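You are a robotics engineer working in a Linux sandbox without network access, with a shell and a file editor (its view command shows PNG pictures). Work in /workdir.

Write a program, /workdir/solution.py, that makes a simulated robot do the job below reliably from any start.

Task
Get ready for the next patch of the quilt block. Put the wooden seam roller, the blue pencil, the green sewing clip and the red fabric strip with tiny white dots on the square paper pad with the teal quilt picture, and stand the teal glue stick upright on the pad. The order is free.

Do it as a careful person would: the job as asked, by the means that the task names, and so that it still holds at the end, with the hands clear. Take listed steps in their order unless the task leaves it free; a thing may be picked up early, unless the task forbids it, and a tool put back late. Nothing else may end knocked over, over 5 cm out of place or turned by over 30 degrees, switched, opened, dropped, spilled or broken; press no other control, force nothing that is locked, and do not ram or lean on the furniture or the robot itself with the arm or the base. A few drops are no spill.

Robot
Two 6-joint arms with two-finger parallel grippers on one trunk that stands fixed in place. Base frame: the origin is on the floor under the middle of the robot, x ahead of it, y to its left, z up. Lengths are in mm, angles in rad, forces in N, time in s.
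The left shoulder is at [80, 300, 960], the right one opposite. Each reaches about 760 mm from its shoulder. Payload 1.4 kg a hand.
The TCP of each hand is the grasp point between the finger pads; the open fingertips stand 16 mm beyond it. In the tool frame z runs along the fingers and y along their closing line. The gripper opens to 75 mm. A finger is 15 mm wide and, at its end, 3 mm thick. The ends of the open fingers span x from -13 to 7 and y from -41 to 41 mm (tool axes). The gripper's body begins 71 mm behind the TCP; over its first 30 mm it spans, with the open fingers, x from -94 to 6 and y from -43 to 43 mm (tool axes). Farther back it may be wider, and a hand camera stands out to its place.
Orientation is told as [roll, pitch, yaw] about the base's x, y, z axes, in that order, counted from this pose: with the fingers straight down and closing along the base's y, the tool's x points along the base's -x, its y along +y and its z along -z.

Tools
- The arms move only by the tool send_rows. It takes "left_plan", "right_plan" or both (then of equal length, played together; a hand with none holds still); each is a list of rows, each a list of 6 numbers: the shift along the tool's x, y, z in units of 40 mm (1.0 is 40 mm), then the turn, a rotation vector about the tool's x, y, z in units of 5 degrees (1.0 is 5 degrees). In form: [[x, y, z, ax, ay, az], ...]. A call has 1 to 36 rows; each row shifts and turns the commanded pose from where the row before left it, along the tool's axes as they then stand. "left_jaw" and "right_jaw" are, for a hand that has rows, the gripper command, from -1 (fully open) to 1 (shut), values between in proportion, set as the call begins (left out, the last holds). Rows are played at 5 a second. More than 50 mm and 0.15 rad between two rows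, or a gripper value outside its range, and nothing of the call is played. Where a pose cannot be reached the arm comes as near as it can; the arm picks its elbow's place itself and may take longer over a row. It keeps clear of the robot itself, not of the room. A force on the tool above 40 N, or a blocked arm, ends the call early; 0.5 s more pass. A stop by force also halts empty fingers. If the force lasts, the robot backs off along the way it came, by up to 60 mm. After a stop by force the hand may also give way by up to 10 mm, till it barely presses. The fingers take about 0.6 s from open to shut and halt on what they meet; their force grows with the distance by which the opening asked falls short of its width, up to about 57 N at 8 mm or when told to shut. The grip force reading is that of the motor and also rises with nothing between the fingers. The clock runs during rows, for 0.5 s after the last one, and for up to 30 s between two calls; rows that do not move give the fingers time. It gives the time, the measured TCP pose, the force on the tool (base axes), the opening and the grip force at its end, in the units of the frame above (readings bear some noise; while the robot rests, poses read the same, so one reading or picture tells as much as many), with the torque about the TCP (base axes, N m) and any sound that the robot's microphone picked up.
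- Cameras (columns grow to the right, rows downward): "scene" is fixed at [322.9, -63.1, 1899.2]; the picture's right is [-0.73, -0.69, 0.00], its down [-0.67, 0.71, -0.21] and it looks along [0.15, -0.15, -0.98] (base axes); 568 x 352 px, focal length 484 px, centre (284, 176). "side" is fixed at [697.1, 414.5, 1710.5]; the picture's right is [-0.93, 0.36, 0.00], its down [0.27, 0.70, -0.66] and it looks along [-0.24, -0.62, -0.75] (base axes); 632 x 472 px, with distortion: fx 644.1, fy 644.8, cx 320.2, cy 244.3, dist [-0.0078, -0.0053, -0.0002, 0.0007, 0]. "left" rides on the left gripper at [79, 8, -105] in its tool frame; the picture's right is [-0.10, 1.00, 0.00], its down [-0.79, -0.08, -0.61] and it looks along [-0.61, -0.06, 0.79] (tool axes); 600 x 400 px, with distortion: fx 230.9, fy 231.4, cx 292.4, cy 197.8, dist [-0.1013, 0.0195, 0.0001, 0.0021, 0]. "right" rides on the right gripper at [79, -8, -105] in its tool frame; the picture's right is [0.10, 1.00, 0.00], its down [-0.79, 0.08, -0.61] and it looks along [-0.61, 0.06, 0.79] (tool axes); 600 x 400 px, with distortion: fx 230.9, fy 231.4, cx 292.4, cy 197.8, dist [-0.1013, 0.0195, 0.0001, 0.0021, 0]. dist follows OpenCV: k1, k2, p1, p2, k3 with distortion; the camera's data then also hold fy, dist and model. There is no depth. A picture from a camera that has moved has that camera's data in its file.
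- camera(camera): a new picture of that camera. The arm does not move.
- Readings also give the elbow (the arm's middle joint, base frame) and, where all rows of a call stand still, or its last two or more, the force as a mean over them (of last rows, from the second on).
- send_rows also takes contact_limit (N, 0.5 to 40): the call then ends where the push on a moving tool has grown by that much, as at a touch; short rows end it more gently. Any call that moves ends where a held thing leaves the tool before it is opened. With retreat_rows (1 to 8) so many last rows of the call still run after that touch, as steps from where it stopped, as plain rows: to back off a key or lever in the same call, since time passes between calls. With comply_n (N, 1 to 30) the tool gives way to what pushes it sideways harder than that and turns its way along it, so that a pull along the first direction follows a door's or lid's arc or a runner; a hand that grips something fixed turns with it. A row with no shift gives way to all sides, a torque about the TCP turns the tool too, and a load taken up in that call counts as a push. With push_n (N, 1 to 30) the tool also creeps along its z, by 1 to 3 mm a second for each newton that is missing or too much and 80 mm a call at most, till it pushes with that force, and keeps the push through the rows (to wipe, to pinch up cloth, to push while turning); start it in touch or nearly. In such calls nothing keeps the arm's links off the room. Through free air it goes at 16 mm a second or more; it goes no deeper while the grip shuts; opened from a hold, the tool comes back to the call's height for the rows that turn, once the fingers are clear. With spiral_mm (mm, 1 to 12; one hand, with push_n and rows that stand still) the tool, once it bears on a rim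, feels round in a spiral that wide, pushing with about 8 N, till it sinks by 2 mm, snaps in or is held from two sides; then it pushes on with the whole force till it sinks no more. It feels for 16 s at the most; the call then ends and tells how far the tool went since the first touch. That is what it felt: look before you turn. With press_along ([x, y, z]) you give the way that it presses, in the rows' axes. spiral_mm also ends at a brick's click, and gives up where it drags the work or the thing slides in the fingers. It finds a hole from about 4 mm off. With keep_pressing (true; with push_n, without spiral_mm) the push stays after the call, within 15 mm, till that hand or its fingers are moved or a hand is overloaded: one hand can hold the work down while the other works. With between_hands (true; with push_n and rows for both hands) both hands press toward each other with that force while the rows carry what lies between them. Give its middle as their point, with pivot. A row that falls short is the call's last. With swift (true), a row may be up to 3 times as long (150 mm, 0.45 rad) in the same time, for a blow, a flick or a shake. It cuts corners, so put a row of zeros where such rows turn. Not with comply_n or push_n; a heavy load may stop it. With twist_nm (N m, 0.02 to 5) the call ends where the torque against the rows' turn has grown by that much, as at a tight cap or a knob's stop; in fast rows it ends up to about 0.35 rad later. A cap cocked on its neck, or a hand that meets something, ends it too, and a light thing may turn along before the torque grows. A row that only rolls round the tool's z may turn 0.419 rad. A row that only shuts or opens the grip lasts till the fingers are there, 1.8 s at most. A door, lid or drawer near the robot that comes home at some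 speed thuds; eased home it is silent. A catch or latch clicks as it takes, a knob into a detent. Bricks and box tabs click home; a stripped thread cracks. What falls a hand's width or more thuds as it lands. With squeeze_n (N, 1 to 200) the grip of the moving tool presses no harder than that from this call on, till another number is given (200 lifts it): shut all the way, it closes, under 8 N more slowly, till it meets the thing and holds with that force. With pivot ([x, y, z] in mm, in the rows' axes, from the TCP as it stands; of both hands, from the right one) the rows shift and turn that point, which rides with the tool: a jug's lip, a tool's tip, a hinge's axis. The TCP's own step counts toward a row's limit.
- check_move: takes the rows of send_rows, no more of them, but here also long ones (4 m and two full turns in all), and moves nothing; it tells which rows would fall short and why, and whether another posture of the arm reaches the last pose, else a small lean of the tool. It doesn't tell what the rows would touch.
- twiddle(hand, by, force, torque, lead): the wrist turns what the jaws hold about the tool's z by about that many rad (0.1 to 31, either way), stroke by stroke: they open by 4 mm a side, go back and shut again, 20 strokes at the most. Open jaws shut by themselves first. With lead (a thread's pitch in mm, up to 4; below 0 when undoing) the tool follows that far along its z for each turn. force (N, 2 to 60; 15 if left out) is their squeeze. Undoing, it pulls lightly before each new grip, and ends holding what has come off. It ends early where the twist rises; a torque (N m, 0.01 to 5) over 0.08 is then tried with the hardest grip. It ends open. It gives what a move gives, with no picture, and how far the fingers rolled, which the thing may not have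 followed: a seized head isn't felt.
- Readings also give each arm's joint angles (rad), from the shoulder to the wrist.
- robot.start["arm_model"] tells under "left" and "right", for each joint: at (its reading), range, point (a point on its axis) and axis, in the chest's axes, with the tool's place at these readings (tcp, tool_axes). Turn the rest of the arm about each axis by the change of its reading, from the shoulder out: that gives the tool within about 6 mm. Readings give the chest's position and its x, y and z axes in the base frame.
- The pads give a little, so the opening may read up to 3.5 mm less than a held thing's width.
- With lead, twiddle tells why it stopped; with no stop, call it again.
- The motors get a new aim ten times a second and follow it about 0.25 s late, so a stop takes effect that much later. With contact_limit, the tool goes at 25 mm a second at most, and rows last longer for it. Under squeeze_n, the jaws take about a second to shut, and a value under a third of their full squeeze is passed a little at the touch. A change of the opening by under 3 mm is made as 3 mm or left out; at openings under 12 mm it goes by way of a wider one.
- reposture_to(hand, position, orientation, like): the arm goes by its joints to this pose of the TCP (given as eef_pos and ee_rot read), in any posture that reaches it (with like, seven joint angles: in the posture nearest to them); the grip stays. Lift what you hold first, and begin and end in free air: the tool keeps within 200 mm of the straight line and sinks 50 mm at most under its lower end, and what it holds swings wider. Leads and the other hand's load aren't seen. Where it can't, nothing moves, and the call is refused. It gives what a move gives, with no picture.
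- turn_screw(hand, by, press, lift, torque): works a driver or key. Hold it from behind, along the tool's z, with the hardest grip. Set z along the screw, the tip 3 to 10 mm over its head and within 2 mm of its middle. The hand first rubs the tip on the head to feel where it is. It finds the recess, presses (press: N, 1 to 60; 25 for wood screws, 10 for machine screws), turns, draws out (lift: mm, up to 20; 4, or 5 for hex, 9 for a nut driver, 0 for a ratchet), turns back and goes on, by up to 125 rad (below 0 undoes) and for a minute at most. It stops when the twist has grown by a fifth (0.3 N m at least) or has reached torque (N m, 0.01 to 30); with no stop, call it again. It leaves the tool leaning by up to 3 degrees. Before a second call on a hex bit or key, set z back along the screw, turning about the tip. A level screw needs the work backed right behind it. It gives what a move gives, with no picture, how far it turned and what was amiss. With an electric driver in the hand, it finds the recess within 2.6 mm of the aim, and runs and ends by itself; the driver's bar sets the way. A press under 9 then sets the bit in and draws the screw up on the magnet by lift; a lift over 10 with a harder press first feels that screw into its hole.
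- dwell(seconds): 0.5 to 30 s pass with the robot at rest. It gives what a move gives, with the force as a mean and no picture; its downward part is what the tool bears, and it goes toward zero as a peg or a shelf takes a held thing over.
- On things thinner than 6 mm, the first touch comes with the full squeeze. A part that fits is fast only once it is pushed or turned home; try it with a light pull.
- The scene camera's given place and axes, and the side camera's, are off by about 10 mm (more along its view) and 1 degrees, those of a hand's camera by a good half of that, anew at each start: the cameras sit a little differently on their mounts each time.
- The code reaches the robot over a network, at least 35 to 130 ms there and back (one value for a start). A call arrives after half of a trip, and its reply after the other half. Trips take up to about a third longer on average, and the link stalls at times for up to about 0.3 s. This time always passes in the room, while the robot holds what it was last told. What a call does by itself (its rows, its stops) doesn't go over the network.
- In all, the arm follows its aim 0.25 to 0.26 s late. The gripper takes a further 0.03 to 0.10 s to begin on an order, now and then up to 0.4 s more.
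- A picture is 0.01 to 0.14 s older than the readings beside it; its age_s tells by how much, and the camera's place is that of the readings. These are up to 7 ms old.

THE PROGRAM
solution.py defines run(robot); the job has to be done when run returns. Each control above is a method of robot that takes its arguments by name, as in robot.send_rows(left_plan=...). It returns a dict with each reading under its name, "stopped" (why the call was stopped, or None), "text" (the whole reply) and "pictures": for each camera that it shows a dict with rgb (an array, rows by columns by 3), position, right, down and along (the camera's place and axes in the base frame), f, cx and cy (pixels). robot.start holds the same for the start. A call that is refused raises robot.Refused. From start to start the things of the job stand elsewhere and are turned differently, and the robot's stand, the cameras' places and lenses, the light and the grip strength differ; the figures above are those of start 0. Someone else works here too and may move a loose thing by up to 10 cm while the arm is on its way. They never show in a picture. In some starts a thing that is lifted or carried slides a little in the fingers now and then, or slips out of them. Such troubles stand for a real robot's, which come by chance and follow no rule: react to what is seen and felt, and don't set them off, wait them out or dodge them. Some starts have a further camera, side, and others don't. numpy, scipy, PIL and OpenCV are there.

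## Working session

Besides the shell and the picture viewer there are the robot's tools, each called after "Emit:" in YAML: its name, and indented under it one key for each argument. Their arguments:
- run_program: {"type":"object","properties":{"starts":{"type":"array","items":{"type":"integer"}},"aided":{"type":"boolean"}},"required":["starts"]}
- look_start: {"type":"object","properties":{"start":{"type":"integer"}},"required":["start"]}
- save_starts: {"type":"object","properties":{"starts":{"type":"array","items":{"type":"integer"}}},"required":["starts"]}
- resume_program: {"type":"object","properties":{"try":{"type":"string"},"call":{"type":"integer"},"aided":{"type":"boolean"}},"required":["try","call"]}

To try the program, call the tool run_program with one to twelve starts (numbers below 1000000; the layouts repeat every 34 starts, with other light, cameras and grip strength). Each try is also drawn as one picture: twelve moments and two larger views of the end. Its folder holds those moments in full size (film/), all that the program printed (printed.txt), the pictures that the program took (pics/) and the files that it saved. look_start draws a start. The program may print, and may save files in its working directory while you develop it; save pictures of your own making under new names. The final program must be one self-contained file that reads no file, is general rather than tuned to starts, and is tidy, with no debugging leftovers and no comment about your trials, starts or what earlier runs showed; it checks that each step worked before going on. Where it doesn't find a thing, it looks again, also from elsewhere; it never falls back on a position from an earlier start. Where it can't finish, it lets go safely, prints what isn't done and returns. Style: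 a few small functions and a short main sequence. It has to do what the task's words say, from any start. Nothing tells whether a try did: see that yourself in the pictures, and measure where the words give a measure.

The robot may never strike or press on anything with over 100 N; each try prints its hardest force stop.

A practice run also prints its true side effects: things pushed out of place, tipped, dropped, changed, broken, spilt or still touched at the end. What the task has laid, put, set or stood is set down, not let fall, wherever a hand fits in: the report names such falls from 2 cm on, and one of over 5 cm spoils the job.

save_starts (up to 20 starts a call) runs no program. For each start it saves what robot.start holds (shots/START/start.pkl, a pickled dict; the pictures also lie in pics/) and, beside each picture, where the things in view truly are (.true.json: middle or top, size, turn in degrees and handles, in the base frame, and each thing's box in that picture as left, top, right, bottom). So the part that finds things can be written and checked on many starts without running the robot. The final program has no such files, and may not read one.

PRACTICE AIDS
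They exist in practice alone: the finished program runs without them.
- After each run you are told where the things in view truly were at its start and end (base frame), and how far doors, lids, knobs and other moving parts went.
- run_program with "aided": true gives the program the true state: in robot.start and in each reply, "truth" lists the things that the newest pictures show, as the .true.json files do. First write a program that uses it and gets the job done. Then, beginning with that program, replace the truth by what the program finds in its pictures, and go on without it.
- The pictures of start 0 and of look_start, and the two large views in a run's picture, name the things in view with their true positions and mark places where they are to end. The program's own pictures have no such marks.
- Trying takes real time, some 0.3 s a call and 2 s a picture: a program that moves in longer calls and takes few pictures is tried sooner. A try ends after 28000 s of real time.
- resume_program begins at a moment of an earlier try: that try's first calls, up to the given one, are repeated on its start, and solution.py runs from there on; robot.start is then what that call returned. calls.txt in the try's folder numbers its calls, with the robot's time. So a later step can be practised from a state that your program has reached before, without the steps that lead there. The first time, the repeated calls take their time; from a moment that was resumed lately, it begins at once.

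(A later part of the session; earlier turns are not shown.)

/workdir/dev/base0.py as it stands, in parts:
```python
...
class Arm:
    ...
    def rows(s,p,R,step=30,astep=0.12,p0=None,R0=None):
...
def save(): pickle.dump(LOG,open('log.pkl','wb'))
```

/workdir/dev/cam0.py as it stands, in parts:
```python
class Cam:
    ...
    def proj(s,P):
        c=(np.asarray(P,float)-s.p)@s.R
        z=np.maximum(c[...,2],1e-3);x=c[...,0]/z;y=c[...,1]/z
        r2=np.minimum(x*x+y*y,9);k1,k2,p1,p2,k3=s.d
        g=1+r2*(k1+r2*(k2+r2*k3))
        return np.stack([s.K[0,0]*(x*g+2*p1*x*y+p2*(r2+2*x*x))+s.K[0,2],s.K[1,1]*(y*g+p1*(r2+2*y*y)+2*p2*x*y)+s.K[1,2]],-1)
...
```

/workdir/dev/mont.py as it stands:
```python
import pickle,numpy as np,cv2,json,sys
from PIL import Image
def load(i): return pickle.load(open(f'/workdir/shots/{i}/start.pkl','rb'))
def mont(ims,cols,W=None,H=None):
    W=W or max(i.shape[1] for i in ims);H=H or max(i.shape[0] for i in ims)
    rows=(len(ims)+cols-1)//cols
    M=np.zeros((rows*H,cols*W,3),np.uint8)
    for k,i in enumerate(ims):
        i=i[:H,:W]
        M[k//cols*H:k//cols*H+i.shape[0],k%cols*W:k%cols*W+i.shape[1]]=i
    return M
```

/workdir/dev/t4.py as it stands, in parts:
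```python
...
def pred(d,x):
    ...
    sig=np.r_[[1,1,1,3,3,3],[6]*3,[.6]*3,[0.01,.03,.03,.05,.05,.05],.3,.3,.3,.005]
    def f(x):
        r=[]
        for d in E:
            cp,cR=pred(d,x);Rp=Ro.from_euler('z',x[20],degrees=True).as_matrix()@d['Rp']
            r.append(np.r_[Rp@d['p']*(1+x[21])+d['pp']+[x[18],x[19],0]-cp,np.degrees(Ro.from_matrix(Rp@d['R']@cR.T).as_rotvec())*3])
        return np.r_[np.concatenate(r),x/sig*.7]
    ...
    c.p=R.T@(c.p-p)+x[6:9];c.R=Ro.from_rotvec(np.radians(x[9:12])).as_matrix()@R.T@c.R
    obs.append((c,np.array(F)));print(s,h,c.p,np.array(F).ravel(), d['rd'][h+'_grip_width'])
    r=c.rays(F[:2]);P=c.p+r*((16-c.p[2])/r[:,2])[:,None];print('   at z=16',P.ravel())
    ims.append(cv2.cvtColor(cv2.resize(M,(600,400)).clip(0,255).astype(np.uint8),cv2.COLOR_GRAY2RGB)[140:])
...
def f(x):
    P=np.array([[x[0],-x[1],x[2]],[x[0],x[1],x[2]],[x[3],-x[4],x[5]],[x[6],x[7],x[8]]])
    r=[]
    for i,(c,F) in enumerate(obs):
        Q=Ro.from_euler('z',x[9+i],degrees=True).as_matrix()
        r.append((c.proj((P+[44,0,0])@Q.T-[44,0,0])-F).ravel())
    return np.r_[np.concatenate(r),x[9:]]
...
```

View /workdir/dev/z.png

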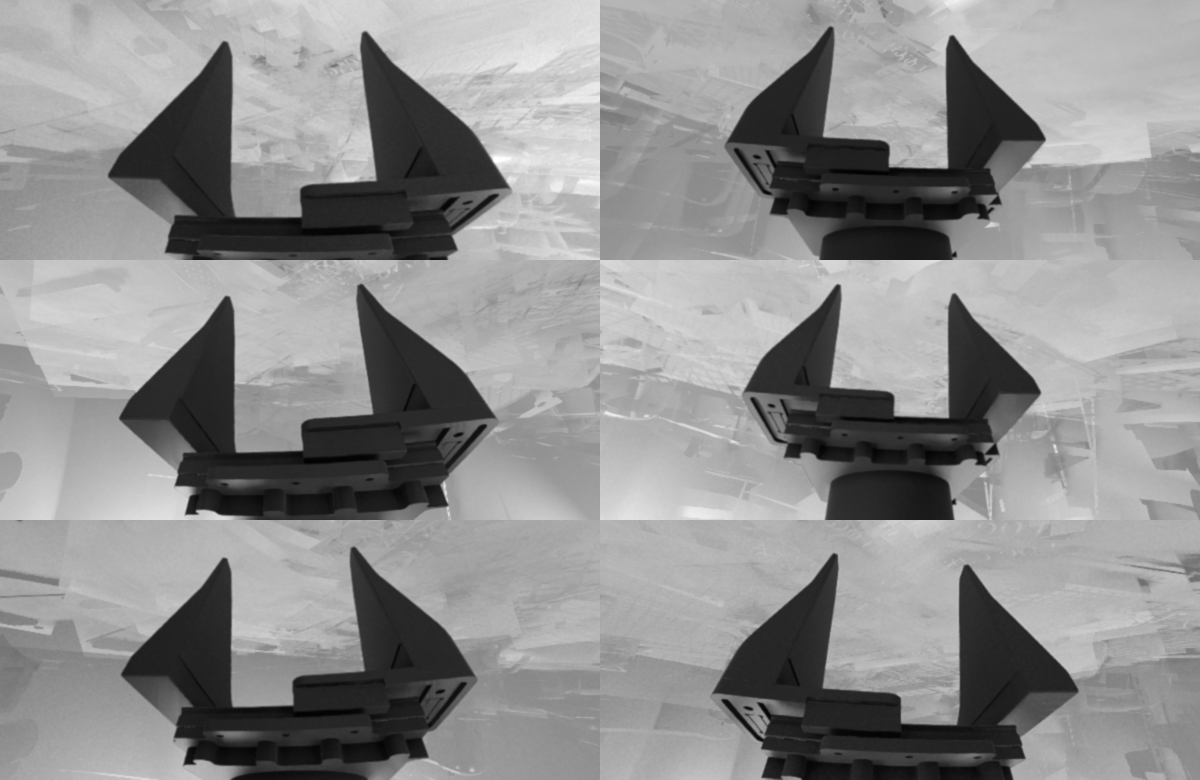

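```bash
cd /workdir/dev; python - <<'E'
s=open('t4.py').read()
s=s[:s.index("def f(x):\n    P=np.array([[x[0],-x[1]")].replace("print(s,h,c.p","0 and print(s,h,c.p").replace("print('   at z","0 and print('   at z")
s+='''
K=list(RES)
def F(X,free):
    g=X[:9];out=[];RR=[]
    tip=np.array([7,39.3,16])+g[:3]*free
    P=np.array([tip*[1,-1,1],tip,[g[3],-g[4],g[5]],g[6:9]])
    for i,k in enumerate(K):
        x=X[9+22*i:31+22*i];E=RES[k][1];r=[]
        for d in E:
            cp,cR=pred(d,x);Rp=Ro.from_euler('z',x[20],degrees=True).as_matrix()@d['Rp']
            r.append(np.r_[Rp@d['p']*(1+X[-1]*.01)+d['pp']+[x[18],x[19],0]-cp,np.degrees(Ro.from_matrix(Rp@d['R']@cR.T).as_rotvec())*5])
        d=E[0];c=Cam(d['pic']);_,p,R=d['fr']
        c.p=R.T@(c.p-p)+x[6:9];c.R=Ro.from_rotvec(np.radians(x[9:12])).as_matrix()@R.T@c.R
        e=(c.proj(P)-obs[i][1]).ravel()
        RR.append((np.array(r).std(0)/[1,1,1,5,5,5],e))
        out+=r+[e*[2,2,2,2,1,.5,1,.5],x/sig*.7]
    return np.concatenate(out+[g[:3]*.01]),RR
sig=np.r_[[1.5,1.5,1.5,2,2,2],[7]*3,[.6]*3,[0.01,.05,.05,.1,.1,.1],.3,.3,.3,.005]
for free in(0,1):
    X=np.r_[0,0,0,5,70,-40,5,70,-40,np.concatenate([RES[k][0] for k in K]),0]
    r=least_squares(lambda X:F(X,free)[0],X,max_nfev=6);print(r.cost,r.x[:9],r.x[-1])
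    for i,k in enumerate(K):
        print(k,r.x[9+22*i:31+22*i][:18],'\\n    ',*F(r.x,free)[1][i])
'''
open('t5.py','w').write(s)
E
time python t5.py
```

```text
[ 0.    9.66  6.    0.35 -0.24  0.  ]
305.541534176237 [  0.     0.     0.    -4.77  71.31 -58.58   4.27  63.74 -64.45] -0.7342434402010337
(16, 'left') [-1.41  4.6  -4.48  6.29  0.39  1.73 -4.38  0.8  14.62  1.13  0.3  -0.6  -0.   -0.09 -0.    0.06 -0.11  0.  ] 
     [1.2  1.6  1.35 0.25 0.12 0.14] [-0.01 -0.3   0.53 -0.11 -0.82  6.89 -0.16 -6.64]
(16, 'right') [-0.09  1.77 -1.91  2.37  1.82  0.34  3.46 -1.6  -7.06 -1.06  0.25  0.3   0.   -0.04  0.03  0.04 -0.02  0.  ] 
     [0.95 0.88 0.68 0.08 0.08 0.13] [ -0.24   0.12  -0.93  -0.57   0.04 -10.26   1.97   9.15]
(11, 'left') [ 0.98 -2.14  2.03 -2.02  0.96 -1.55 -4.54 -2.21  6.88 -0.36 -0.04 -0.34 -0.    0.07 -0.    0.08  0.08 -0.  ] 
     [0.89 1.17 0.83 0.12 0.1  0.19] [ 0.34 -0.36  0.34  0.71  1.67 10.72 -2.29 -5.52]
(11, 'right') [  0.85   0.12  -0.42   0.36   2.02  -1.03  11.69  -3.3  -16.39  -0.33  -0.7    0.58  -0.     0.01   0.01  -0.    -0.02   0.  ] 
     [0.77 0.56 0.45 0.09 0.11 0.12] [ 0.32  0.07 -0.6  -0.7  -1.85 -5.28  1.59  7.9 ]
(8, 'left') [-0.56  0.59 -1.02  1.51 -0.31 -0.25 -0.56  1.36  4.43  0.04  0.13 -0.5  -0.    0.01  0.02  0.02 -0.01  0.  ] 
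     [0.79 1.22 0.48 0.1  0.08 0.12] [ 0.03 -0.53  0.76  0.33 -0.06  9.92 -1.83 -8.21]
(8, 'right') [-0.2  -0.97  0.92 -0.8  -1.4  -3.4   0.7  -4.59  6.79  0.11  0.08  0.19  0.    0.03  0.01  0.03  0.03 -0.  ] 
     [0.53 0.64 0.43 0.1  0.12 0.14] [ -0.46   0.38  -0.82  -0.22   1.35 -12.55   1.58  11.38]
281.2497265308025 [ 10.38  -5.74 -19.98   3.9   63.89 -65.71  12.33  56.64 -71.18] -0.24570927884863897
(16, 'left') [-1.52  4.68 -3.97  5.8   0.47  1.63 -4.1   0.01 10.93  1.26  0.26 -0.6   0.   -0.09 -0.01  0.03 -0.11 -0.  ] 
     [1.1  1.6  1.36 0.24 0.13 0.14] [-0.57 -0.31  0.71  0.01 -0.54  6.08  0.09 -6.23]
(16, 'right') [-0.17  1.61 -1.48  2.13  1.86 -0.05  3.13 -0.54 -8.56 -1.21  0.2   0.48 -0.   -0.03  0.03  0.04  0.    0.  ] 
     [0.72 0.85 0.62 0.07 0.08 0.13] [ 0.25  0.52 -0.82 -0.67  0.15 -9.58  1.54  8.64]
(11, 'left') [ 0.94 -1.96  2.25 -2.34  0.96 -1.69 -4.48 -2.85  4.05 -0.31 -0.02 -0.39 -0.    0.07 -0.01  0.06  0.07 -0.  ] 
     [0.91 0.93 0.86 0.12 0.09 0.18] [-0.08 -0.5   0.41  0.7   1.33 10.44 -1.95 -5.16]
(11, 'right') [  0.77  -0.06  -0.06   0.22   2.05  -1.51  11.11  -1.79 -17.42  -0.43  -0.78   0.91  -0.     0.01   0.01  -0.     0.02   0.  ] 
     [0.52 0.63 0.45 0.09 0.09 0.12] [ 0.99  0.69 -0.67 -0.81 -1.36 -4.62  0.84  7.15]
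(8, 'left') [-0.64  0.75 -0.87  1.28 -0.28 -0.54 -0.65  0.37  2.01  0.19  0.09 -0.55  0.    0.    0.02  0.02 -0.02  0.  ] 
     [0.82 1.   0.52 0.11 0.09 0.12] [-0.3  -0.63  0.69  0.49 -0.02  9.44 -1.59 -7.46]
(8, 'right') [-0.31 -0.92  1.51 -1.33 -1.36 -3.91  0.28 -3.16  3.74 -0.07  0.08  0.39 -0.    0.02  0.01  0.01  0.02 -0.  ] 
     [0.56 0.86 0.43 0.12 0.13 0.14] [ -0.28   0.74  -0.28  -0.46   0.79 -12.22   1.62  10.23]
real	1m4.729s
user	1m5.676s
sys	0m0.168s
```

```bash
cd /workdir/dev; sed -i 's/e=(c.proj(P)-obs\[i\]\[1\]).ravel()/e=(c.proj(P if k[1]=="left" else P[[1,0,3,2]]*[1,-1,1])-obs[i][1]).ravel()/; s/max_nfev=6/max_nfev=5/' t5.py; python t5.py
```

```text
[ 0.    9.66  6.    0.35 -0.24  0.  ]
155.1845673704001 [  0.     0.     0.     7.54  62.41 -61.18   4.78  62.23 -67.64] -0.8685099210565763
(16, 'left') [-1.52  4.79 -4.49  6.14 -0.    2.15 -3.65 -0.21 13.67  0.57  0.23 -0.59  0.   -0.1   0.    0.05 -0.12  0.  ] 
     [1.28 1.4  1.42 0.21 0.13 0.14] [ 0.46  0.02 -0.22 -0.45 -1.17 -0.99  0.8  -0.49]
(16, 'right') [-0.1   1.74 -1.93  2.45  1.79  0.92  3.04 -2.15 -6.24 -0.95  0.24 -0.13 -0.   -0.04  0.03  0.05 -0.    0.  ] 
     [0.89 0.87 0.69 0.07 0.08 0.13] [-0.19 -0.22 -0.27  0.05 -0.   -1.8   0.41 -0.04]
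(11, 'left') [ 0.97 -1.98  1.94 -2.03  0.94 -0.99 -4.34 -1.59  6.38 -0.44 -0.04  0.11 -0.    0.07 -0.01  0.06  0.07 -0.  ] 
     [0.77 0.9  0.82 0.12 0.11 0.19] [ 0.33  0.11 -0.33  0.21  1.48  0.94 -0.78  1.38]
(11, 'right') [  0.81   0.07  -0.46   0.45   2.    -0.45  11.13  -4.17 -15.34  -0.31  -0.72  -0.01  -0.     0.01   0.01   0.01   0.     0.  ] 
     [0.58 0.45 0.43 0.08 0.11 0.12] [ 0.11 -0.33 -0.11  0.02 -0.51  1.97  0.18 -0.4 ]
(8, 'left') [-0.59  0.79 -1.13  1.48 -0.41  0.28 -0.38  1.55  3.96 -0.17  0.15 -0.16  0.    0.    0.02  0.01 -0.02  0.  ] 
     [0.82 1.05 0.48 0.07 0.09 0.12] [ 0.06 -0.04  0.23 -0.06 -0.17  0.53 -0.65 -1.8 ]
(8, 'right') [-0.23 -0.96  0.94 -0.79 -1.49 -2.9   0.44 -4.72  6.99  0.36  0.07 -0.02  0.    0.03  0.01  0.03  0.03 -0.  ] 
     [0.49 0.67 0.45 0.1  0.11 0.14] [ 0.08 -0.06 -0.04  0.09 -0.12  0.96 -0.43 -0.15]
146.6346813300444 [  3.36  -1.89  -8.49   9.29  60.76 -64.93   6.7   60.43 -71.11] -0.2569795157503147
(16, 'left') [-1.56  4.64 -3.94  5.74  0.04  2.14 -3.73 -0.36 10.89  0.63  0.18 -0.57 -0.   -0.09  0.    0.03 -0.12 -0.  ] 
     [1.2  1.44 1.39 0.2  0.12 0.15] [ 0.16  0.07  0.01 -0.41 -1.13 -1.01  0.77 -0.63]
(16, 'right') [-0.14  1.6  -1.45  2.13  1.8   0.76  2.84 -1.84 -8.48 -1.03  0.21 -0.08  0.   -0.04  0.03  0.04  0.01  0.  ] 
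     [0.74 0.8  0.62 0.07 0.07 0.13] [-0.14 -0.07 -0.16  0.03  0.12 -1.62  0.4   0.01]
(11, 'left') [ 0.95 -1.91  2.21 -2.33  0.94 -1.06 -4.45 -1.87  3.76 -0.43 -0.04  0.08 -0.    0.07 -0.01  0.05  0.06 -0.  ] 
     [0.79 0.91 0.84 0.12 0.1  0.19] [ 0.12  0.1  -0.18  0.25  1.44  1.06 -0.79  1.22]
(11, 'right') [  0.78  -0.07  -0.05   0.21   2.01  -0.63  10.89  -3.54 -17.42  -0.33  -0.77   0.14   0.     0.01   0.01  -0.     0.02   0.  ] 
     [0.54 0.59 0.44 0.09 0.1  0.12] [ 0.25 -0.05 -0.03 -0.01 -0.4   2.22  0.15 -0.35]
(8, 'left') [-0.6   0.78 -0.86  1.21 -0.39  0.15 -0.51  1.26  1.5  -0.1   0.1  -0.17  0.    0.01  0.02  0.01 -0.02  0.  ] 
     [0.78 0.93 0.53 0.07 0.08 0.12] [-0.15 -0.06  0.3   0.02 -0.14  0.6  -0.62 -1.7 ]
(8, 'right') [-0.26 -0.97  1.44 -1.2  -1.48 -3.07  0.14 -4.29  4.32  0.28  0.06  0.03 -0.    0.03  0.    0.01  0.02 -0.  ] 
     [0.54 0.75 0.45 0.1  0.11 0.14] [-0.    0.07  0.25  0.07 -0.33  0.83 -0.37 -0.4 ]
```

```bash
cd /workdir/dev; cat > p_head.py <<'E'
"""Put the seam roller, pencil, sewing clip, dotted strip and glue stick on the paper pad.

The pad's printed cover is the yardstick: it fixes the table frame for the scene camera, and each
arm measures its own joint errors and camera mount against it. Lengths are mm, angles rad.
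"""
from dataclasses import dataclass, replace
from itertools import product

import cv2
import numpy as np
from scipy.optimize import least_squares
from scipy.spatial.transform import Rotation

TABLE, PAD_TOP = 900.0, 906.7
PAD_HALF = np.array([92.0, 95.0])
UP = np.array([0.0, 0.0, 1.0])
rad = np.radians


# ---------------------------------------------------------------- geometry

def turn(axis, angle):
    """Rotation matrices about the x, y or z axis (0, 1, 2)."""
    angle = np.asarray(angle, float)
    i, j = (axis + 1) % 3, (axis + 2) % 3
    out = np.zeros(angle.shape + (3, 3))
    out[..., axis, axis] = 1
    out[..., i, i] = out[..., j, j] = np.cos(angle)
    out[..., j, i] = np.sin(angle)
    out[..., i, j] = -np.sin(angle)
    return out


def spin(vector):
    return Rotation.from_rotvec(vector).as_matrix()


def rotvec(matrix):
    return Rotation.from_matrix(matrix).as_rotvec()


def wrap(angle, period=2 * np.pi):
    return (angle + period / 2) % period - period / 2


def unit(angle):
    return np.stack([np.cos(angle), np.sin(angle)], -1)


def at_height(xy, z):
    xy = np.asarray(xy, float)
    return np.concatenate([xy, np.broadcast_to(z, xy.shape[:-1])[..., None]], -1)


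def grid(low, high, step):
    """Points of a rectangle as an image-shaped array: x along its columns, y along its rows."""
    return np.stack(np.meshgrid(np.arange(low[0], high[0], step), np.arange(low[1], high[1], step)), -1)


E
cat > p_view.py <<'E'
# ---------------------------------------------------------------- pictures

@dataclass
class View:
    """A picture with its lens, and the place and axes (columns) of its camera."""
    rgb: np.ndarray
    lens: np.ndarray
    dist: np.ndarray
    place: np.ndarray
    axes: np.ndarray

    @staticmethod
    def of(picture):
        f = picture["f"]
        lens = np.array([[f, 0, picture["cx"]], [0, picture.get("fy", f), picture["cy"]], [0, 0, 1.0]])
        axes = spin(rotvec(np.array([picture["right"], picture["down"], picture["along"]], float).T))
        return View(np.asarray(picture["rgb"], np.float32), lens, np.array(picture.get("dist", [0] * 5), float),
                    np.array(picture["position"], float), axes)

    def nudged(self, change):
        return replace(self, place=self.place + change[:3], axes=spin(change[3:]) @ self.axes)

    def pixels(self, points):
        local = (points - self.place) @ self.axes
        x, y = (local[..., i] / np.maximum(local[..., 2], 1e-3) for i in (0, 1))
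        k1, k2, p1, p2, k3 = self.dist
        r2 = np.minimum(x * x + y * y, 9)
        gain = 1 + r2 * (k1 + r2 * (k2 + r2 * k3))
        bent = np.stack([x * gain + 2 * p1 * x * y + p2 * (r2 + 2 * x * x),
                         y * gain + 2 * p2 * x * y + p1 * (r2 + 2 * y * y)], -1)
        return np.clip(bent * self.lens.diagonal()[:2] + self.lens[:2, 2], -1e4, 1e4)

    def colours(self, points):
        """Colours at an image-shaped array of points; black outside the picture."""
        return cv2.remap(self.rgb, self.pixels(points).astype(np.float32), None, cv2.INTER_LINEAR)


E
cat > p_pad.py <<'E'
# ---------------------------------------------------------------- the pad

LOGS = (10.6, 28.1, 45.9, 63.1)     # half widths of the quilt block's nested squares
BLOCK_Y, BANNER_Y = -8.2, 57.9      # the block's middle and the banner's lower edge on the cover


@dataclass
class Pad:
    middle: np.ndarray
    yaw: float

    def outward(self, xy):
        """Cover coordinates to table coordinates."""
        return self.middle + xy @ turn(2, self.yaw)[:2, :2].T

    def inward(self, xy):
        return (xy - self.middle) @ turn(2, self.yaw)[:2, :2]

    def margin(self, xy):
        """How far points lie inside the pad's outline."""
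        return (PAD_HALF - abs(self.inward(xy))).min(-1)

    def nudged(self, change):
        return Pad(self.middle + change[:2], self.yaw + change[2])


def cover_tealness(xy):
    """How teal the cover's print is at points of the cover."""
    x, y = xy[..., 0], xy[..., 1] - BLOCK_Y
    ring = np.maximum(abs(x), abs(y))
    teal = (ring < LOGS[3]) & (np.searchsorted(LOGS, np.maximum(x, y)) == np.searchsorted(LOGS, ring))
    banner = (xy[..., 1] > BANNER_Y) & (abs(xy) < PAD_HALF).all(-1)
    return np.where(ring < LOGS[0], -1.5, teal + 0.85 * banner).astype(np.float32)


def cover_edges():
    """Points on the borders of the teal print, and their normals toward the lighter side."""
    (a, b, c, d), (w, h), low = LOGS, PAD_HALF - [0, BLOCK_Y], BANNER_Y - BLOCK_Y
    outlines = ([(-w, low), (w, low), (w, h), (-w, h), (-w, low)],
                [(-d, c), (-c, c), (-c, b), (-b, b), (-b, a), (a, a), (a, -b), (b, -b), (b, -c), (c, -c),
                 (c, -d), (d, -d), (d, d), (-d, d), (-d, c)])
    points, normals = [], []
    for outline in map(np.array, outlines):
        for start, end in zip(outline, outline[1:]):
            length = np.linalg.norm(end - start)
            along = (end - start) / length
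            for s in np.linspace(3, length - 3, int(length / 5)):
                points.append(start + s * along + [0, BLOCK_Y])
                normals.append([along[1], -along[0]])
    return np.array(points), np.array(normals)


EDGE_POINTS, EDGE_NORMALS = cover_edges()


def match_cover(view, low, high, yaws, step=4.0):
    """The best match of the cover's print within a rectangle of the table: (score, pad)."""
    spots = grid(np.array(low) - 112, np.array(high) + 112, step)
    rgb = view.colours(at_height(spots, PAD_TOP))
    teal = (rgb[..., 2] - rgb[..., 0]) / (rgb.sum(-1) + 90)
    lit = rgb.max(-1) > 55
    teal = np.clip(teal - np.median(teal[lit] if lit.any() else 0), -0.1, 0.1) * lit
    window, best = grid((-112, -112), (112, 112), step), (-1.0, None)
    for yaw in yaws:
        scores = cv2.matchTemplate(teal.astype(np.float32), cover_tealness(Pad(np.zeros(2), yaw).inward(window)),
                                   cv2.TM_CCOEFF_NORMED)
        _, score, _, (column, row) = cv2.minMaxLoc(scores)
        if score > best[0]:
            best = score, Pad(spots[row, column] + 112, yaw)
    return best


def edge_misfit(view, pad, reach):
    """Finds the print's edges near where they should be; gives their misfit (px) for any view and pad."""
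    steps = np.arange(-reach - 1, reach + 1.01, 0.25)
    lines = at_height(pad.outward(EDGE_POINTS[:, None] + EDGE_NORMALS[:, None] * steps[:, None]), PAD_TOP)
    rgb = replace(view, rgb=cv2.GaussianBlur(view.rgb, (0, 0), 0.7)).colours(lines)
    rise = cv2.GaussianBlur(rgb[:, 8:, 0] - rgb[:, :-8, 0], (7, 1), 0)
    peak = rise.argmax(1)
    good = (rise.max(1) > 5) & (peak > 0) & (peak < rise.shape[1] - 1) & (rgb.max(-1).min(1) > 50)
    points, found = EDGE_POINTS[good], view.pixels(lines[good, peak[good] + 4])
    ahead = points + EDGE_NORMALS[good, ::-1] * [1, -1]
    along = view.pixels(at_height(pad.outward(ahead), PAD_TOP)) - view.pixels(at_height(pad.outward(points), PAD_TOP))
    across = along[:, ::-1] * [1, -1] / (np.linalg.norm(along, axis=1)[:, None] + 1e-9)
    return lambda v, p: ((v.pixels(at_height(p.outward(points), PAD_TOP)) - found) * across).sum(1)


def fit_cover(view, pad, camera_slack, pad_slack):
    """Moves camera and pad, each within its slack, till the print fits: (view, pad, share of edges that fit)."""
    slack = np.r_[np.repeat(camera_slack, 3), np.repeat(pad_slack, (2, 1))]
    x = np.zeros(9)

    def moved(y):
        return view.nudged((y * slack)[:6]), pad.nudged((y * slack)[6:])

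    for reach in (7, 5, 3, 2):
        misfit = edge_misfit(*moved(x), reach)
        x = least_squares(lambda y: np.r_[np.arcsinh(misfit(*moved(y)) * 6 / reach), 0.7 * y], x, max_nfev=20).x
    return *moved(x), (abs(misfit(*moved(x))) < 0.7).sum() / len(EDGE_POINTS)


E
cat > t.py <<'E'
for f in('p_head','p_view','p_pad'):exec(open(f+'.py').read())
from mont import *
import time
np.set_printoptions(precision=1,suppress=True,linewidth=200)
out={};ims=[]
for i in range(20):
    s=load(i);v=View.of(s['pictures']['scene']);t0=time.time()
    T={}
    for c in s['pictures']:
        for t in json.load(open(f'../shots/{i}/pics/000_{c}.true.json'))['things']: T[t['name']]=t
    sc,pad=match_cover(v,(250,-600),(750,600),rad(np.arange(0,360,6)))
    v2,p2,share=fit_cover(v,pad,(12,rad(1)),(100,1))
    tp=T['foundation paper pad']
    print(i,'%.2f %.2f'%(sc,share),p2.middle-tp['centre'][:2],'%.1f'%np.degrees(wrap(p2.yaw-rad(tp['yaw']))),v2.place-v.place,np.degrees(rotvec(v2.axes@v.axes.T)),'%.1f'%(time.time()-t0))
    out[i]=(v2.__dict__,p2.__dict__,T)
    im=v2.colours(at_height(grid((230,-650),(830,650),2.),904)).astype(np.uint8).transpose(1,0,2)[::-1,::-1]
    ims.append(im)
pickle.dump(out,open('scene.pkl','wb'))
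Image.fromarray(mont([ims[i] for i in(0,4,5,10,11,12,13,16)],2)).save('z.png')
E
python t.py
```

```text
0 0.90 0.98 [-5.6 -7.4] 1.0 [ 0.3  0.  25.8] [-0.1  1.5  0. ] 0.1
1 0.92 0.68 [-21.6 -17.5] -0.2 [0.1 0.2 9.6] [-0.9  0.6 -0. ] 0.1
2 0.91 0.96 [-9.8 -0.4] 1.0 [ 0.1 -0.1 -6.4] [ 0.5  0.2 -0. ] 0.1
3 0.87 0.84 [12.3 -8.3] -0.1 [ -0.3   0.3 -12.5] [-0.8 -1.3  0. ] 0.1
4 0.81 0.76 [  7.6 -13.1] 0.4 [  0.2   0.1 -12.6] [-0.2  0.9 -0. ] 0.1
5 0.89 0.86 [9.1 4.5] 0.1 [-0.2 -0.1  6.8] [ 0.2 -0.7  0. ] 0.1
6 0.82 0.96 [ 9.  -7.3] -0.1 [-0.2 -0.1 37.1] [-0.4 -0.6  0. ] 0.1
7 0.91 0.84 [11.6 17.1] -0.1 [-0.  -0.   5.1] [ 0.  -0.1  0. ] 0.1
8 1.00 0.00 [-134.  491.] 139.0 [0. 0. 0.] [0. 0. 0.] 0.1
9 0.88 0.90 [-31.1   5.2] 0.3 [-0.1  0.2 -9.6] [-0.4 -0.3  0. ] 0.1
10 0.83 0.71 [29.6 20.9] -0.0 [-0.3 -0.3 -5.5] [ 1.  -0.9 -0. ] 0.1
11 0.89 0.99 [-6.9 -9.4] -0.3 [-0.2 -0.1 29.3] [ 0.5 -0.4 -0. ] 0.1
12 0.90 0.86 [-10.5 -11. ] -0.8 [-0.2  0.3  3.7] [-0.8 -0.7  0. ] 0.1
13 0.86 0.93 [-26.2  -4.7] 0.5 [ 0.   0.1 -3.6] [-0.3  0.1 -0. ] 0.1
14 0.89 0.89 [-9.2 -2.3] 0.3 [ -0.   -0.4 -24.1] [ 1.8 -0.1 -0. ] 0.1
15 0.90 0.88 [15.8 -1.5] -0.0 [-0.2  0.1 -3.7] [-0.5 -0.8  0. ] 0.1
16 0.92 0.91 [-7.   5.2] -0.5 [ 0.2  0.1 -0.2] [-0.4  0.6  0. ] 0.1
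17 0.86 0.89 [11.7 12.2] 1.0 [ 0.1 -0.3  7.7] [ 0.8  0.3 -0. ] 0.1
18 0.86 0.80 [25.4 32.2] 0.2 [-0.3 -0.3 -6.1] [ 1.5 -1.4 -0. ] 0.1
19 0.84 0.77 [28.6 -9.2] 1.3 [-0.2  0.2 -1.6] [-1.  -0.8  0. ] 0.1
```

View /workdir/dev/z.png

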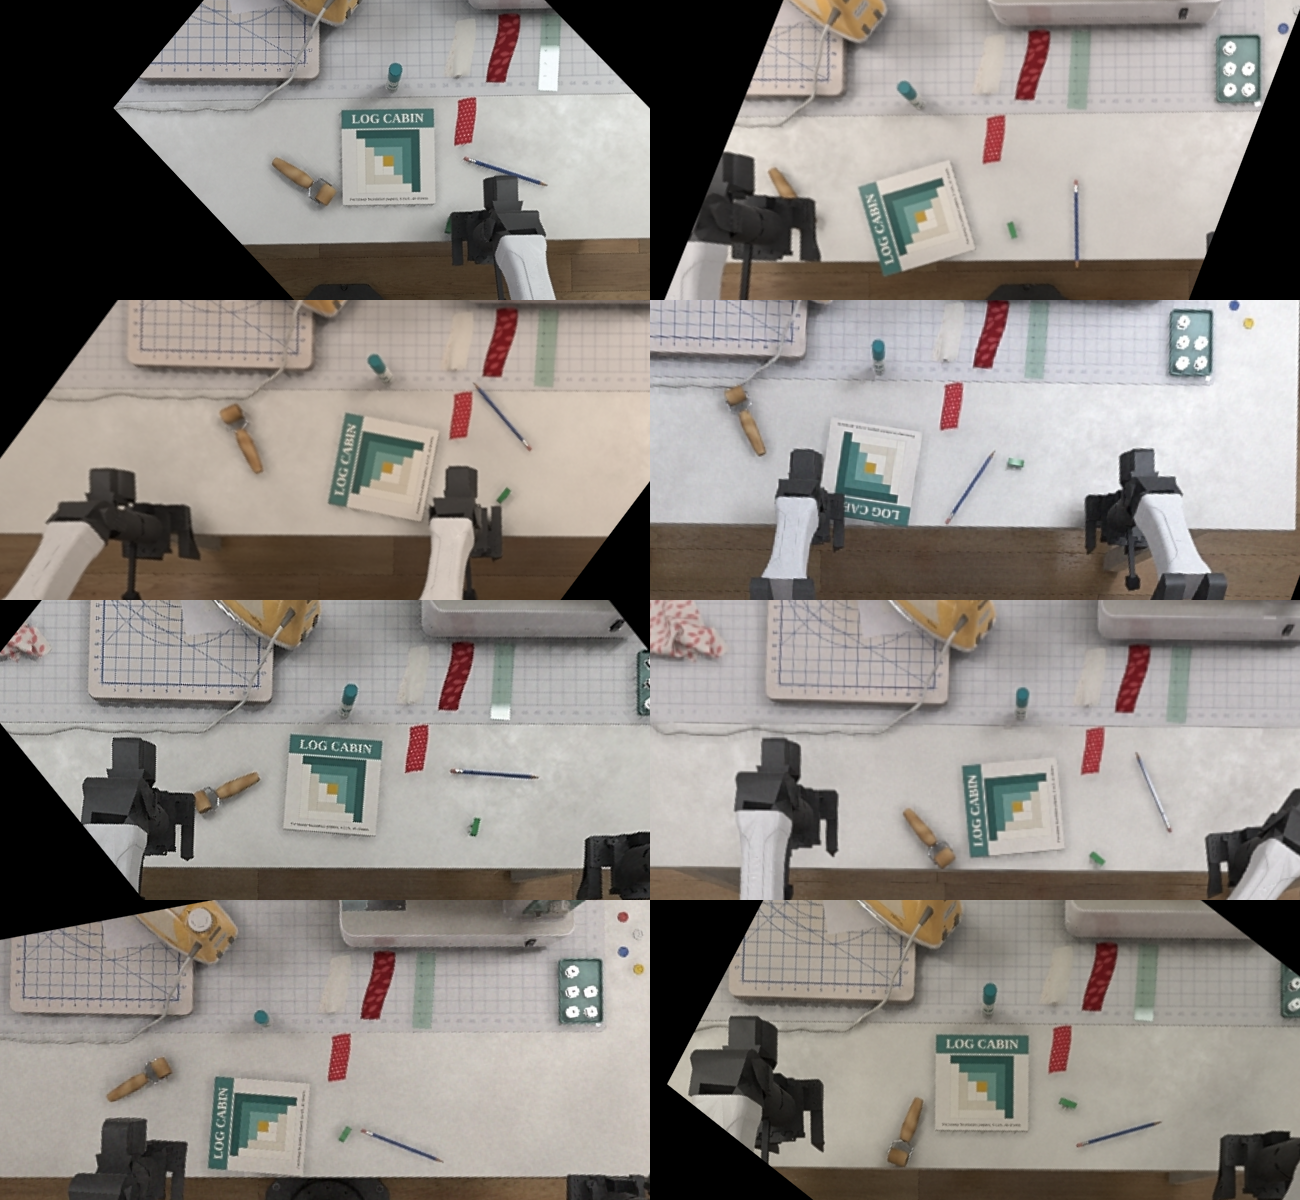

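```bash
cd /workdir/dev; python - <<'E'
s=open('p_pad.py').read()
s=s.replace("""    teal = np.clip(teal - np.median(teal[lit] if lit.any() else 0), -0.1, 0.1) * lit
""","""    teal = np.clip(teal - np.median(teal[lit] if lit.any() else 0), -0.1, 0.1) * lit
    teal += 0.004 * (np.indices(teal.shape).sum(0) % 2)     # keeps blank areas from matching
""")
open('p_pad.py','w').write(s)
E
python t.py | sed -n 9p; cat > t2.py <<'E'
for f in('p_head','p_view','p_pad'):exec(open(f+'.py').read())
from mont import *
D=pickle.load(open('scene.pkl','rb'));ims=[]
for i,(v,p,T) in D.items():
    v=View(**v);p=Pad(**p);tp=T['foundation paper pad'];tp=Pad(np.array(tp['centre'][:2]),rad(tp['yaw']))
    top=v.colours(at_height(grid((350,-450),(650,450),4.),904)).reshape(-1,3)
    k=top.sum(1)>np.percentile(top.sum(1),50);white=np.median(top[k],0)
    row=[]
    for n,L,z in(('pencil',100,904),('sewing clip',30,906),('seam roller',85,912),('dotted fabric strip',60,902),('glue stick',30,985)):
        t=T[n];g=grid((-L,-32),(L,32),1.)
        w=p.outward(tp.inward(Pad(np.array(t['centre'][:2]),rad(t.get('yaw',0))).outward(g)))
        row.append((v.colours(at_height(w,z))/white*210).clip(0,255).astype(np.uint8))
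    ims.append(np.hstack(row))
Image.fromarray(mont(ims,2)).save('z.png')
E
python t2.py
```

```text
8 0.92 0.97 [-33.7 -21. ] -0.0 [ 0.4  0.2 -4.4] [-0.7  1.5  0. ] 0.1
```

View /workdir/dev/z.png

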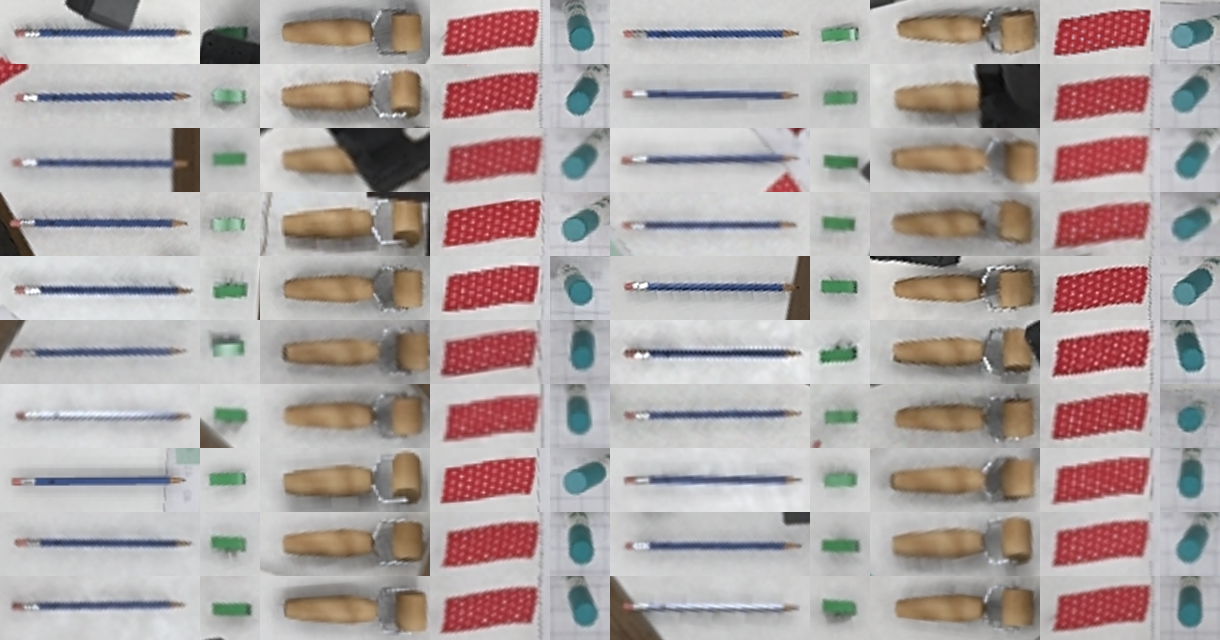

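```bash
cd /workdir/dev; cat > t2.py <<'E'
for f in('p_head','p_view','p_pad'):exec(open(f+'.py').read())
from mont import *
np.set_printoptions(precision=2,suppress=True,linewidth=200)
D=pickle.load(open('scene.pkl','rb'));S={}
for i,(v,p,T) in D.items():
    v=View(**v);p=Pad(**p);tp=T['foundation paper pad'];tp=Pad(np.array(tp['centre'][:2]),rad(tp['yaw']))
    top=v.colours(at_height(grid((350,-450),(650,450),4.),904)).reshape(-1,3)
    k=top.sum(1)>np.percentile(top.sum(1),50);white=np.median(top[k],0)
    G=np.array(T['glue stick']['centre'][:2])
    X=dict(T,leafy=dict(centre=G+[74,-226]),ruler=dict(centre=G+[63,-315]),mat=dict(centre=G+[100,-60]),floor=dict(centre=[260,G[1]-100]),table=dict(centre=G+[-70,130]))
    for n,lo,hi,z,top in(('pencil',(-55,-7),(55,7),904,.25),('sewing clip',(-20,-10),(20,10),906,.3),('seam roller',(-50,-8),(15,8),912,.8),('dotted fabric strip',(-35,-10),(35,10),902,1),('glue stick',(-12,-12),(12,12),985,.6),('leafy',(-40,-8),(40,8),904,1),('ruler',(-40,-10),(40,10),904,1),('mat',(-30,-20),(30,20),904,1),('floor',(-10,-50),(10,50),904,1),
        ('foundation paper pad',(-60,60),(60,64),907,1),('foundation paper pad ',(-50,41),(50,50),907,1),('foundation paper pad  ',(-22,6),(22,16),907,1),('foundation paper pad   ',(-7,-15),(7,-1),907,1),('foundation paper pad    ',(-42,-50),(-32,10),907,1)):
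        t=X[n.strip()];g=grid(lo,hi,1.)
        w=p.outward(tp.inward(Pad(np.array(t['centre'][:2]),rad(t.get('yaw',0))).outward(g)))
        c=(v.colours(at_height(w,z))/white).reshape(-1,3);ch=np.ptp(c,axis=1);c=c[ch>=np.quantile(ch,1-top)].mean(0)
        a,b=c[0]-(c[1]+c[2])/2,(c[1]-c[2])*.866
        S.setdefault(n,[]).append([np.degrees(np.arctan2(b,a)),np.hypot(a,b)*100,c.max()*100])
for n,a in S.items():
    a=np.array(a).round().astype(int);print(n);[print('   ',k,*a[:,j]) for j,k in enumerate('hcv')]
E
python t2.py
```

```text
pencil
    h -137 -137 -135 -132 -133 -131 -136 -131 -135 -137 -134 -135 -138 -133 -136 -133 -135 -134 -132 -136
    c 22 25 21 18 17 15 22 15 19 22 16 14 9 16 26 16 16 17 15 10
    v 54 52 51 53 53 59 53 60 50 53 53 44 106 51 61 58 50 51 54 105
sewing clip
    h 139 136 140 135 133 131 139 129 134 135 144 135 134 132 135 136 134 133 133 133
    c 10 25 19 21 21 21 16 21 24 26 14 23 23 19 26 20 24 22 23 22
    v 36 70 82 66 64 57 87 61 65 64 86 59 65 64 70 73 64 59 61 62
seam roller
    h 33 34 32 33 33 32 33 34 32 32 32 32 32 33 33 33 32 33 33 33
    c 28 27 28 26 26 28 28 26 28 28 25 27 27 26 27 27 28 26 27 27
    v 79 80 83 78 79 80 80 71 78 78 74 77 78 69 79 77 79 76 77 74
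dotted fabric strip
    h -3 -4 -4 -3 -3 -3 -3 -3 -4 -4 -4 -4 -3 -3 -4 -3 -3 -3 -3 -3
    c 52 50 50 48 47 50 52 47 51 51 46 50 47 48 50 49 49 47 46 46
    v 86 83 82 80 80 85 84 81 83 81 78 81 81 79 84 82 80 82 79 78
glue stick
    h -173 -172 -172 -172 -173 -174 -173 -173 -173 -173 -172 -173 -172 -173 -171 -173 -174 -173 -173 -173
    c 30 26 28 26 25 28 26 27 30 25 28 28 27 28 28 28 28 28 28 27
    v 61 69 61 63 61 60 66 60 62 65 56 57 58 58 69 57 56 60 57 55
leafy
    h -4 -4 -4 -4 -4 -3 -3 -3 -4 -4 -4 -4 -4 -3 -4 -3 -3 -4 -4 -3
    c 41 41 39 38 39 41 43 39 39 39 37 38 37 39 41 39 38 39 37 38
    v 63 64 59 60 61 63 64 61 60 59 59 59 59 59 62 60 58 61 57 59
ruler
    h -180 158 163 160 162 157 155 158 -164 160 163 161 162 158 161 161 157 163 158 158
    c 6 8 9 9 9 9 8 8 10 9 8 9 9 8 9 9 9 9 8 8
    v 116 82 78 80 79 85 83 80 136 78 78 81 79 80 83 81 77 81 75 77
mat
    h -131 -122 -114 -130 -124 -112 -115 -113 -130 -119 -122 -128 -128 -127 -129 -128 -129 -128 -117 -110
    c 2 2 2 2 2 2 2 2 2 2 2 2 3 2 2 2 3 3 2 1
    v 93 94 90 91 92 94 95 89 92 89 87 91 89 88 92 91 90 92 86 86
floor
    h 31 32 31 29 30 -10 32 29 31 30 26 29 27 54 32 29 29 22 29 27
    c 14 15 14 13 14 1 18 14 15 14 10 10 11 1 15 11 11 3 13 11
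    v 37 43 38 35 37 86 45 36 41 37 38 37 41 14 43 37 36 70 39 36
foundation paper pad
    h 177 178 179 178 176 175 175 174 178 179 180 178 178 175 178 175 175 176 177 175
    c 19 19 17 15 15 14 17 13 18 14 12 17 15 16 17 15 16 15 17 16
    v 55 56 55 61 55 56 52 58 52 72 44 51 53 49 52 53 52 55 52 51
foundation paper pad 
    h 178 178 179 179 178 177 176 177 178 180 179 178 178 176 179 177 177 177 178 177
    c 18 18 16 13 16 15 17 14 17 12 16 17 16 17 16 16 17 16 16 15
    v 44 45 45 53 43 44 43 45 42 60 38 42 41 39 43 41 41 44 41 40
foundation paper pad  
    h 176 175 176 177 175 174 175 173 175 176 176 175 176 173 177 175 174 176 176 174
    c 20 17 19 17 17 18 17 16 19 17 17 19 18 18 18 18 19 18 18 17
    v 77 76 74 81 76 77 77 74 74 82 70 74 74 73 74 73 73 75 73 70
foundation paper pad   
    h 45 44 44 43 44 44 44 45 44 43 44 45 45 44 44 44 44 45 44 44
    c 55 50 49 42 48 50 54 45 52 46 46 50 48 50 44 49 52 47 50 46
    v 90 88 86 90 87 89 90 85 86 93 81 85 85 84 87 84 86 85 85 80
foundation paper pad    
    h 43 44 45 47 42 42 47 41 44 43 41 44 45 45 44 43 43 43 41 43
    c 7 7 6 5 7 7 7 7 7 7 6 7 7 8 6 7 7 6 7 2
    v 98 97 94 101 95 99 98 95 96 100 91 95 96 93 99 95 95 95 95 43
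```

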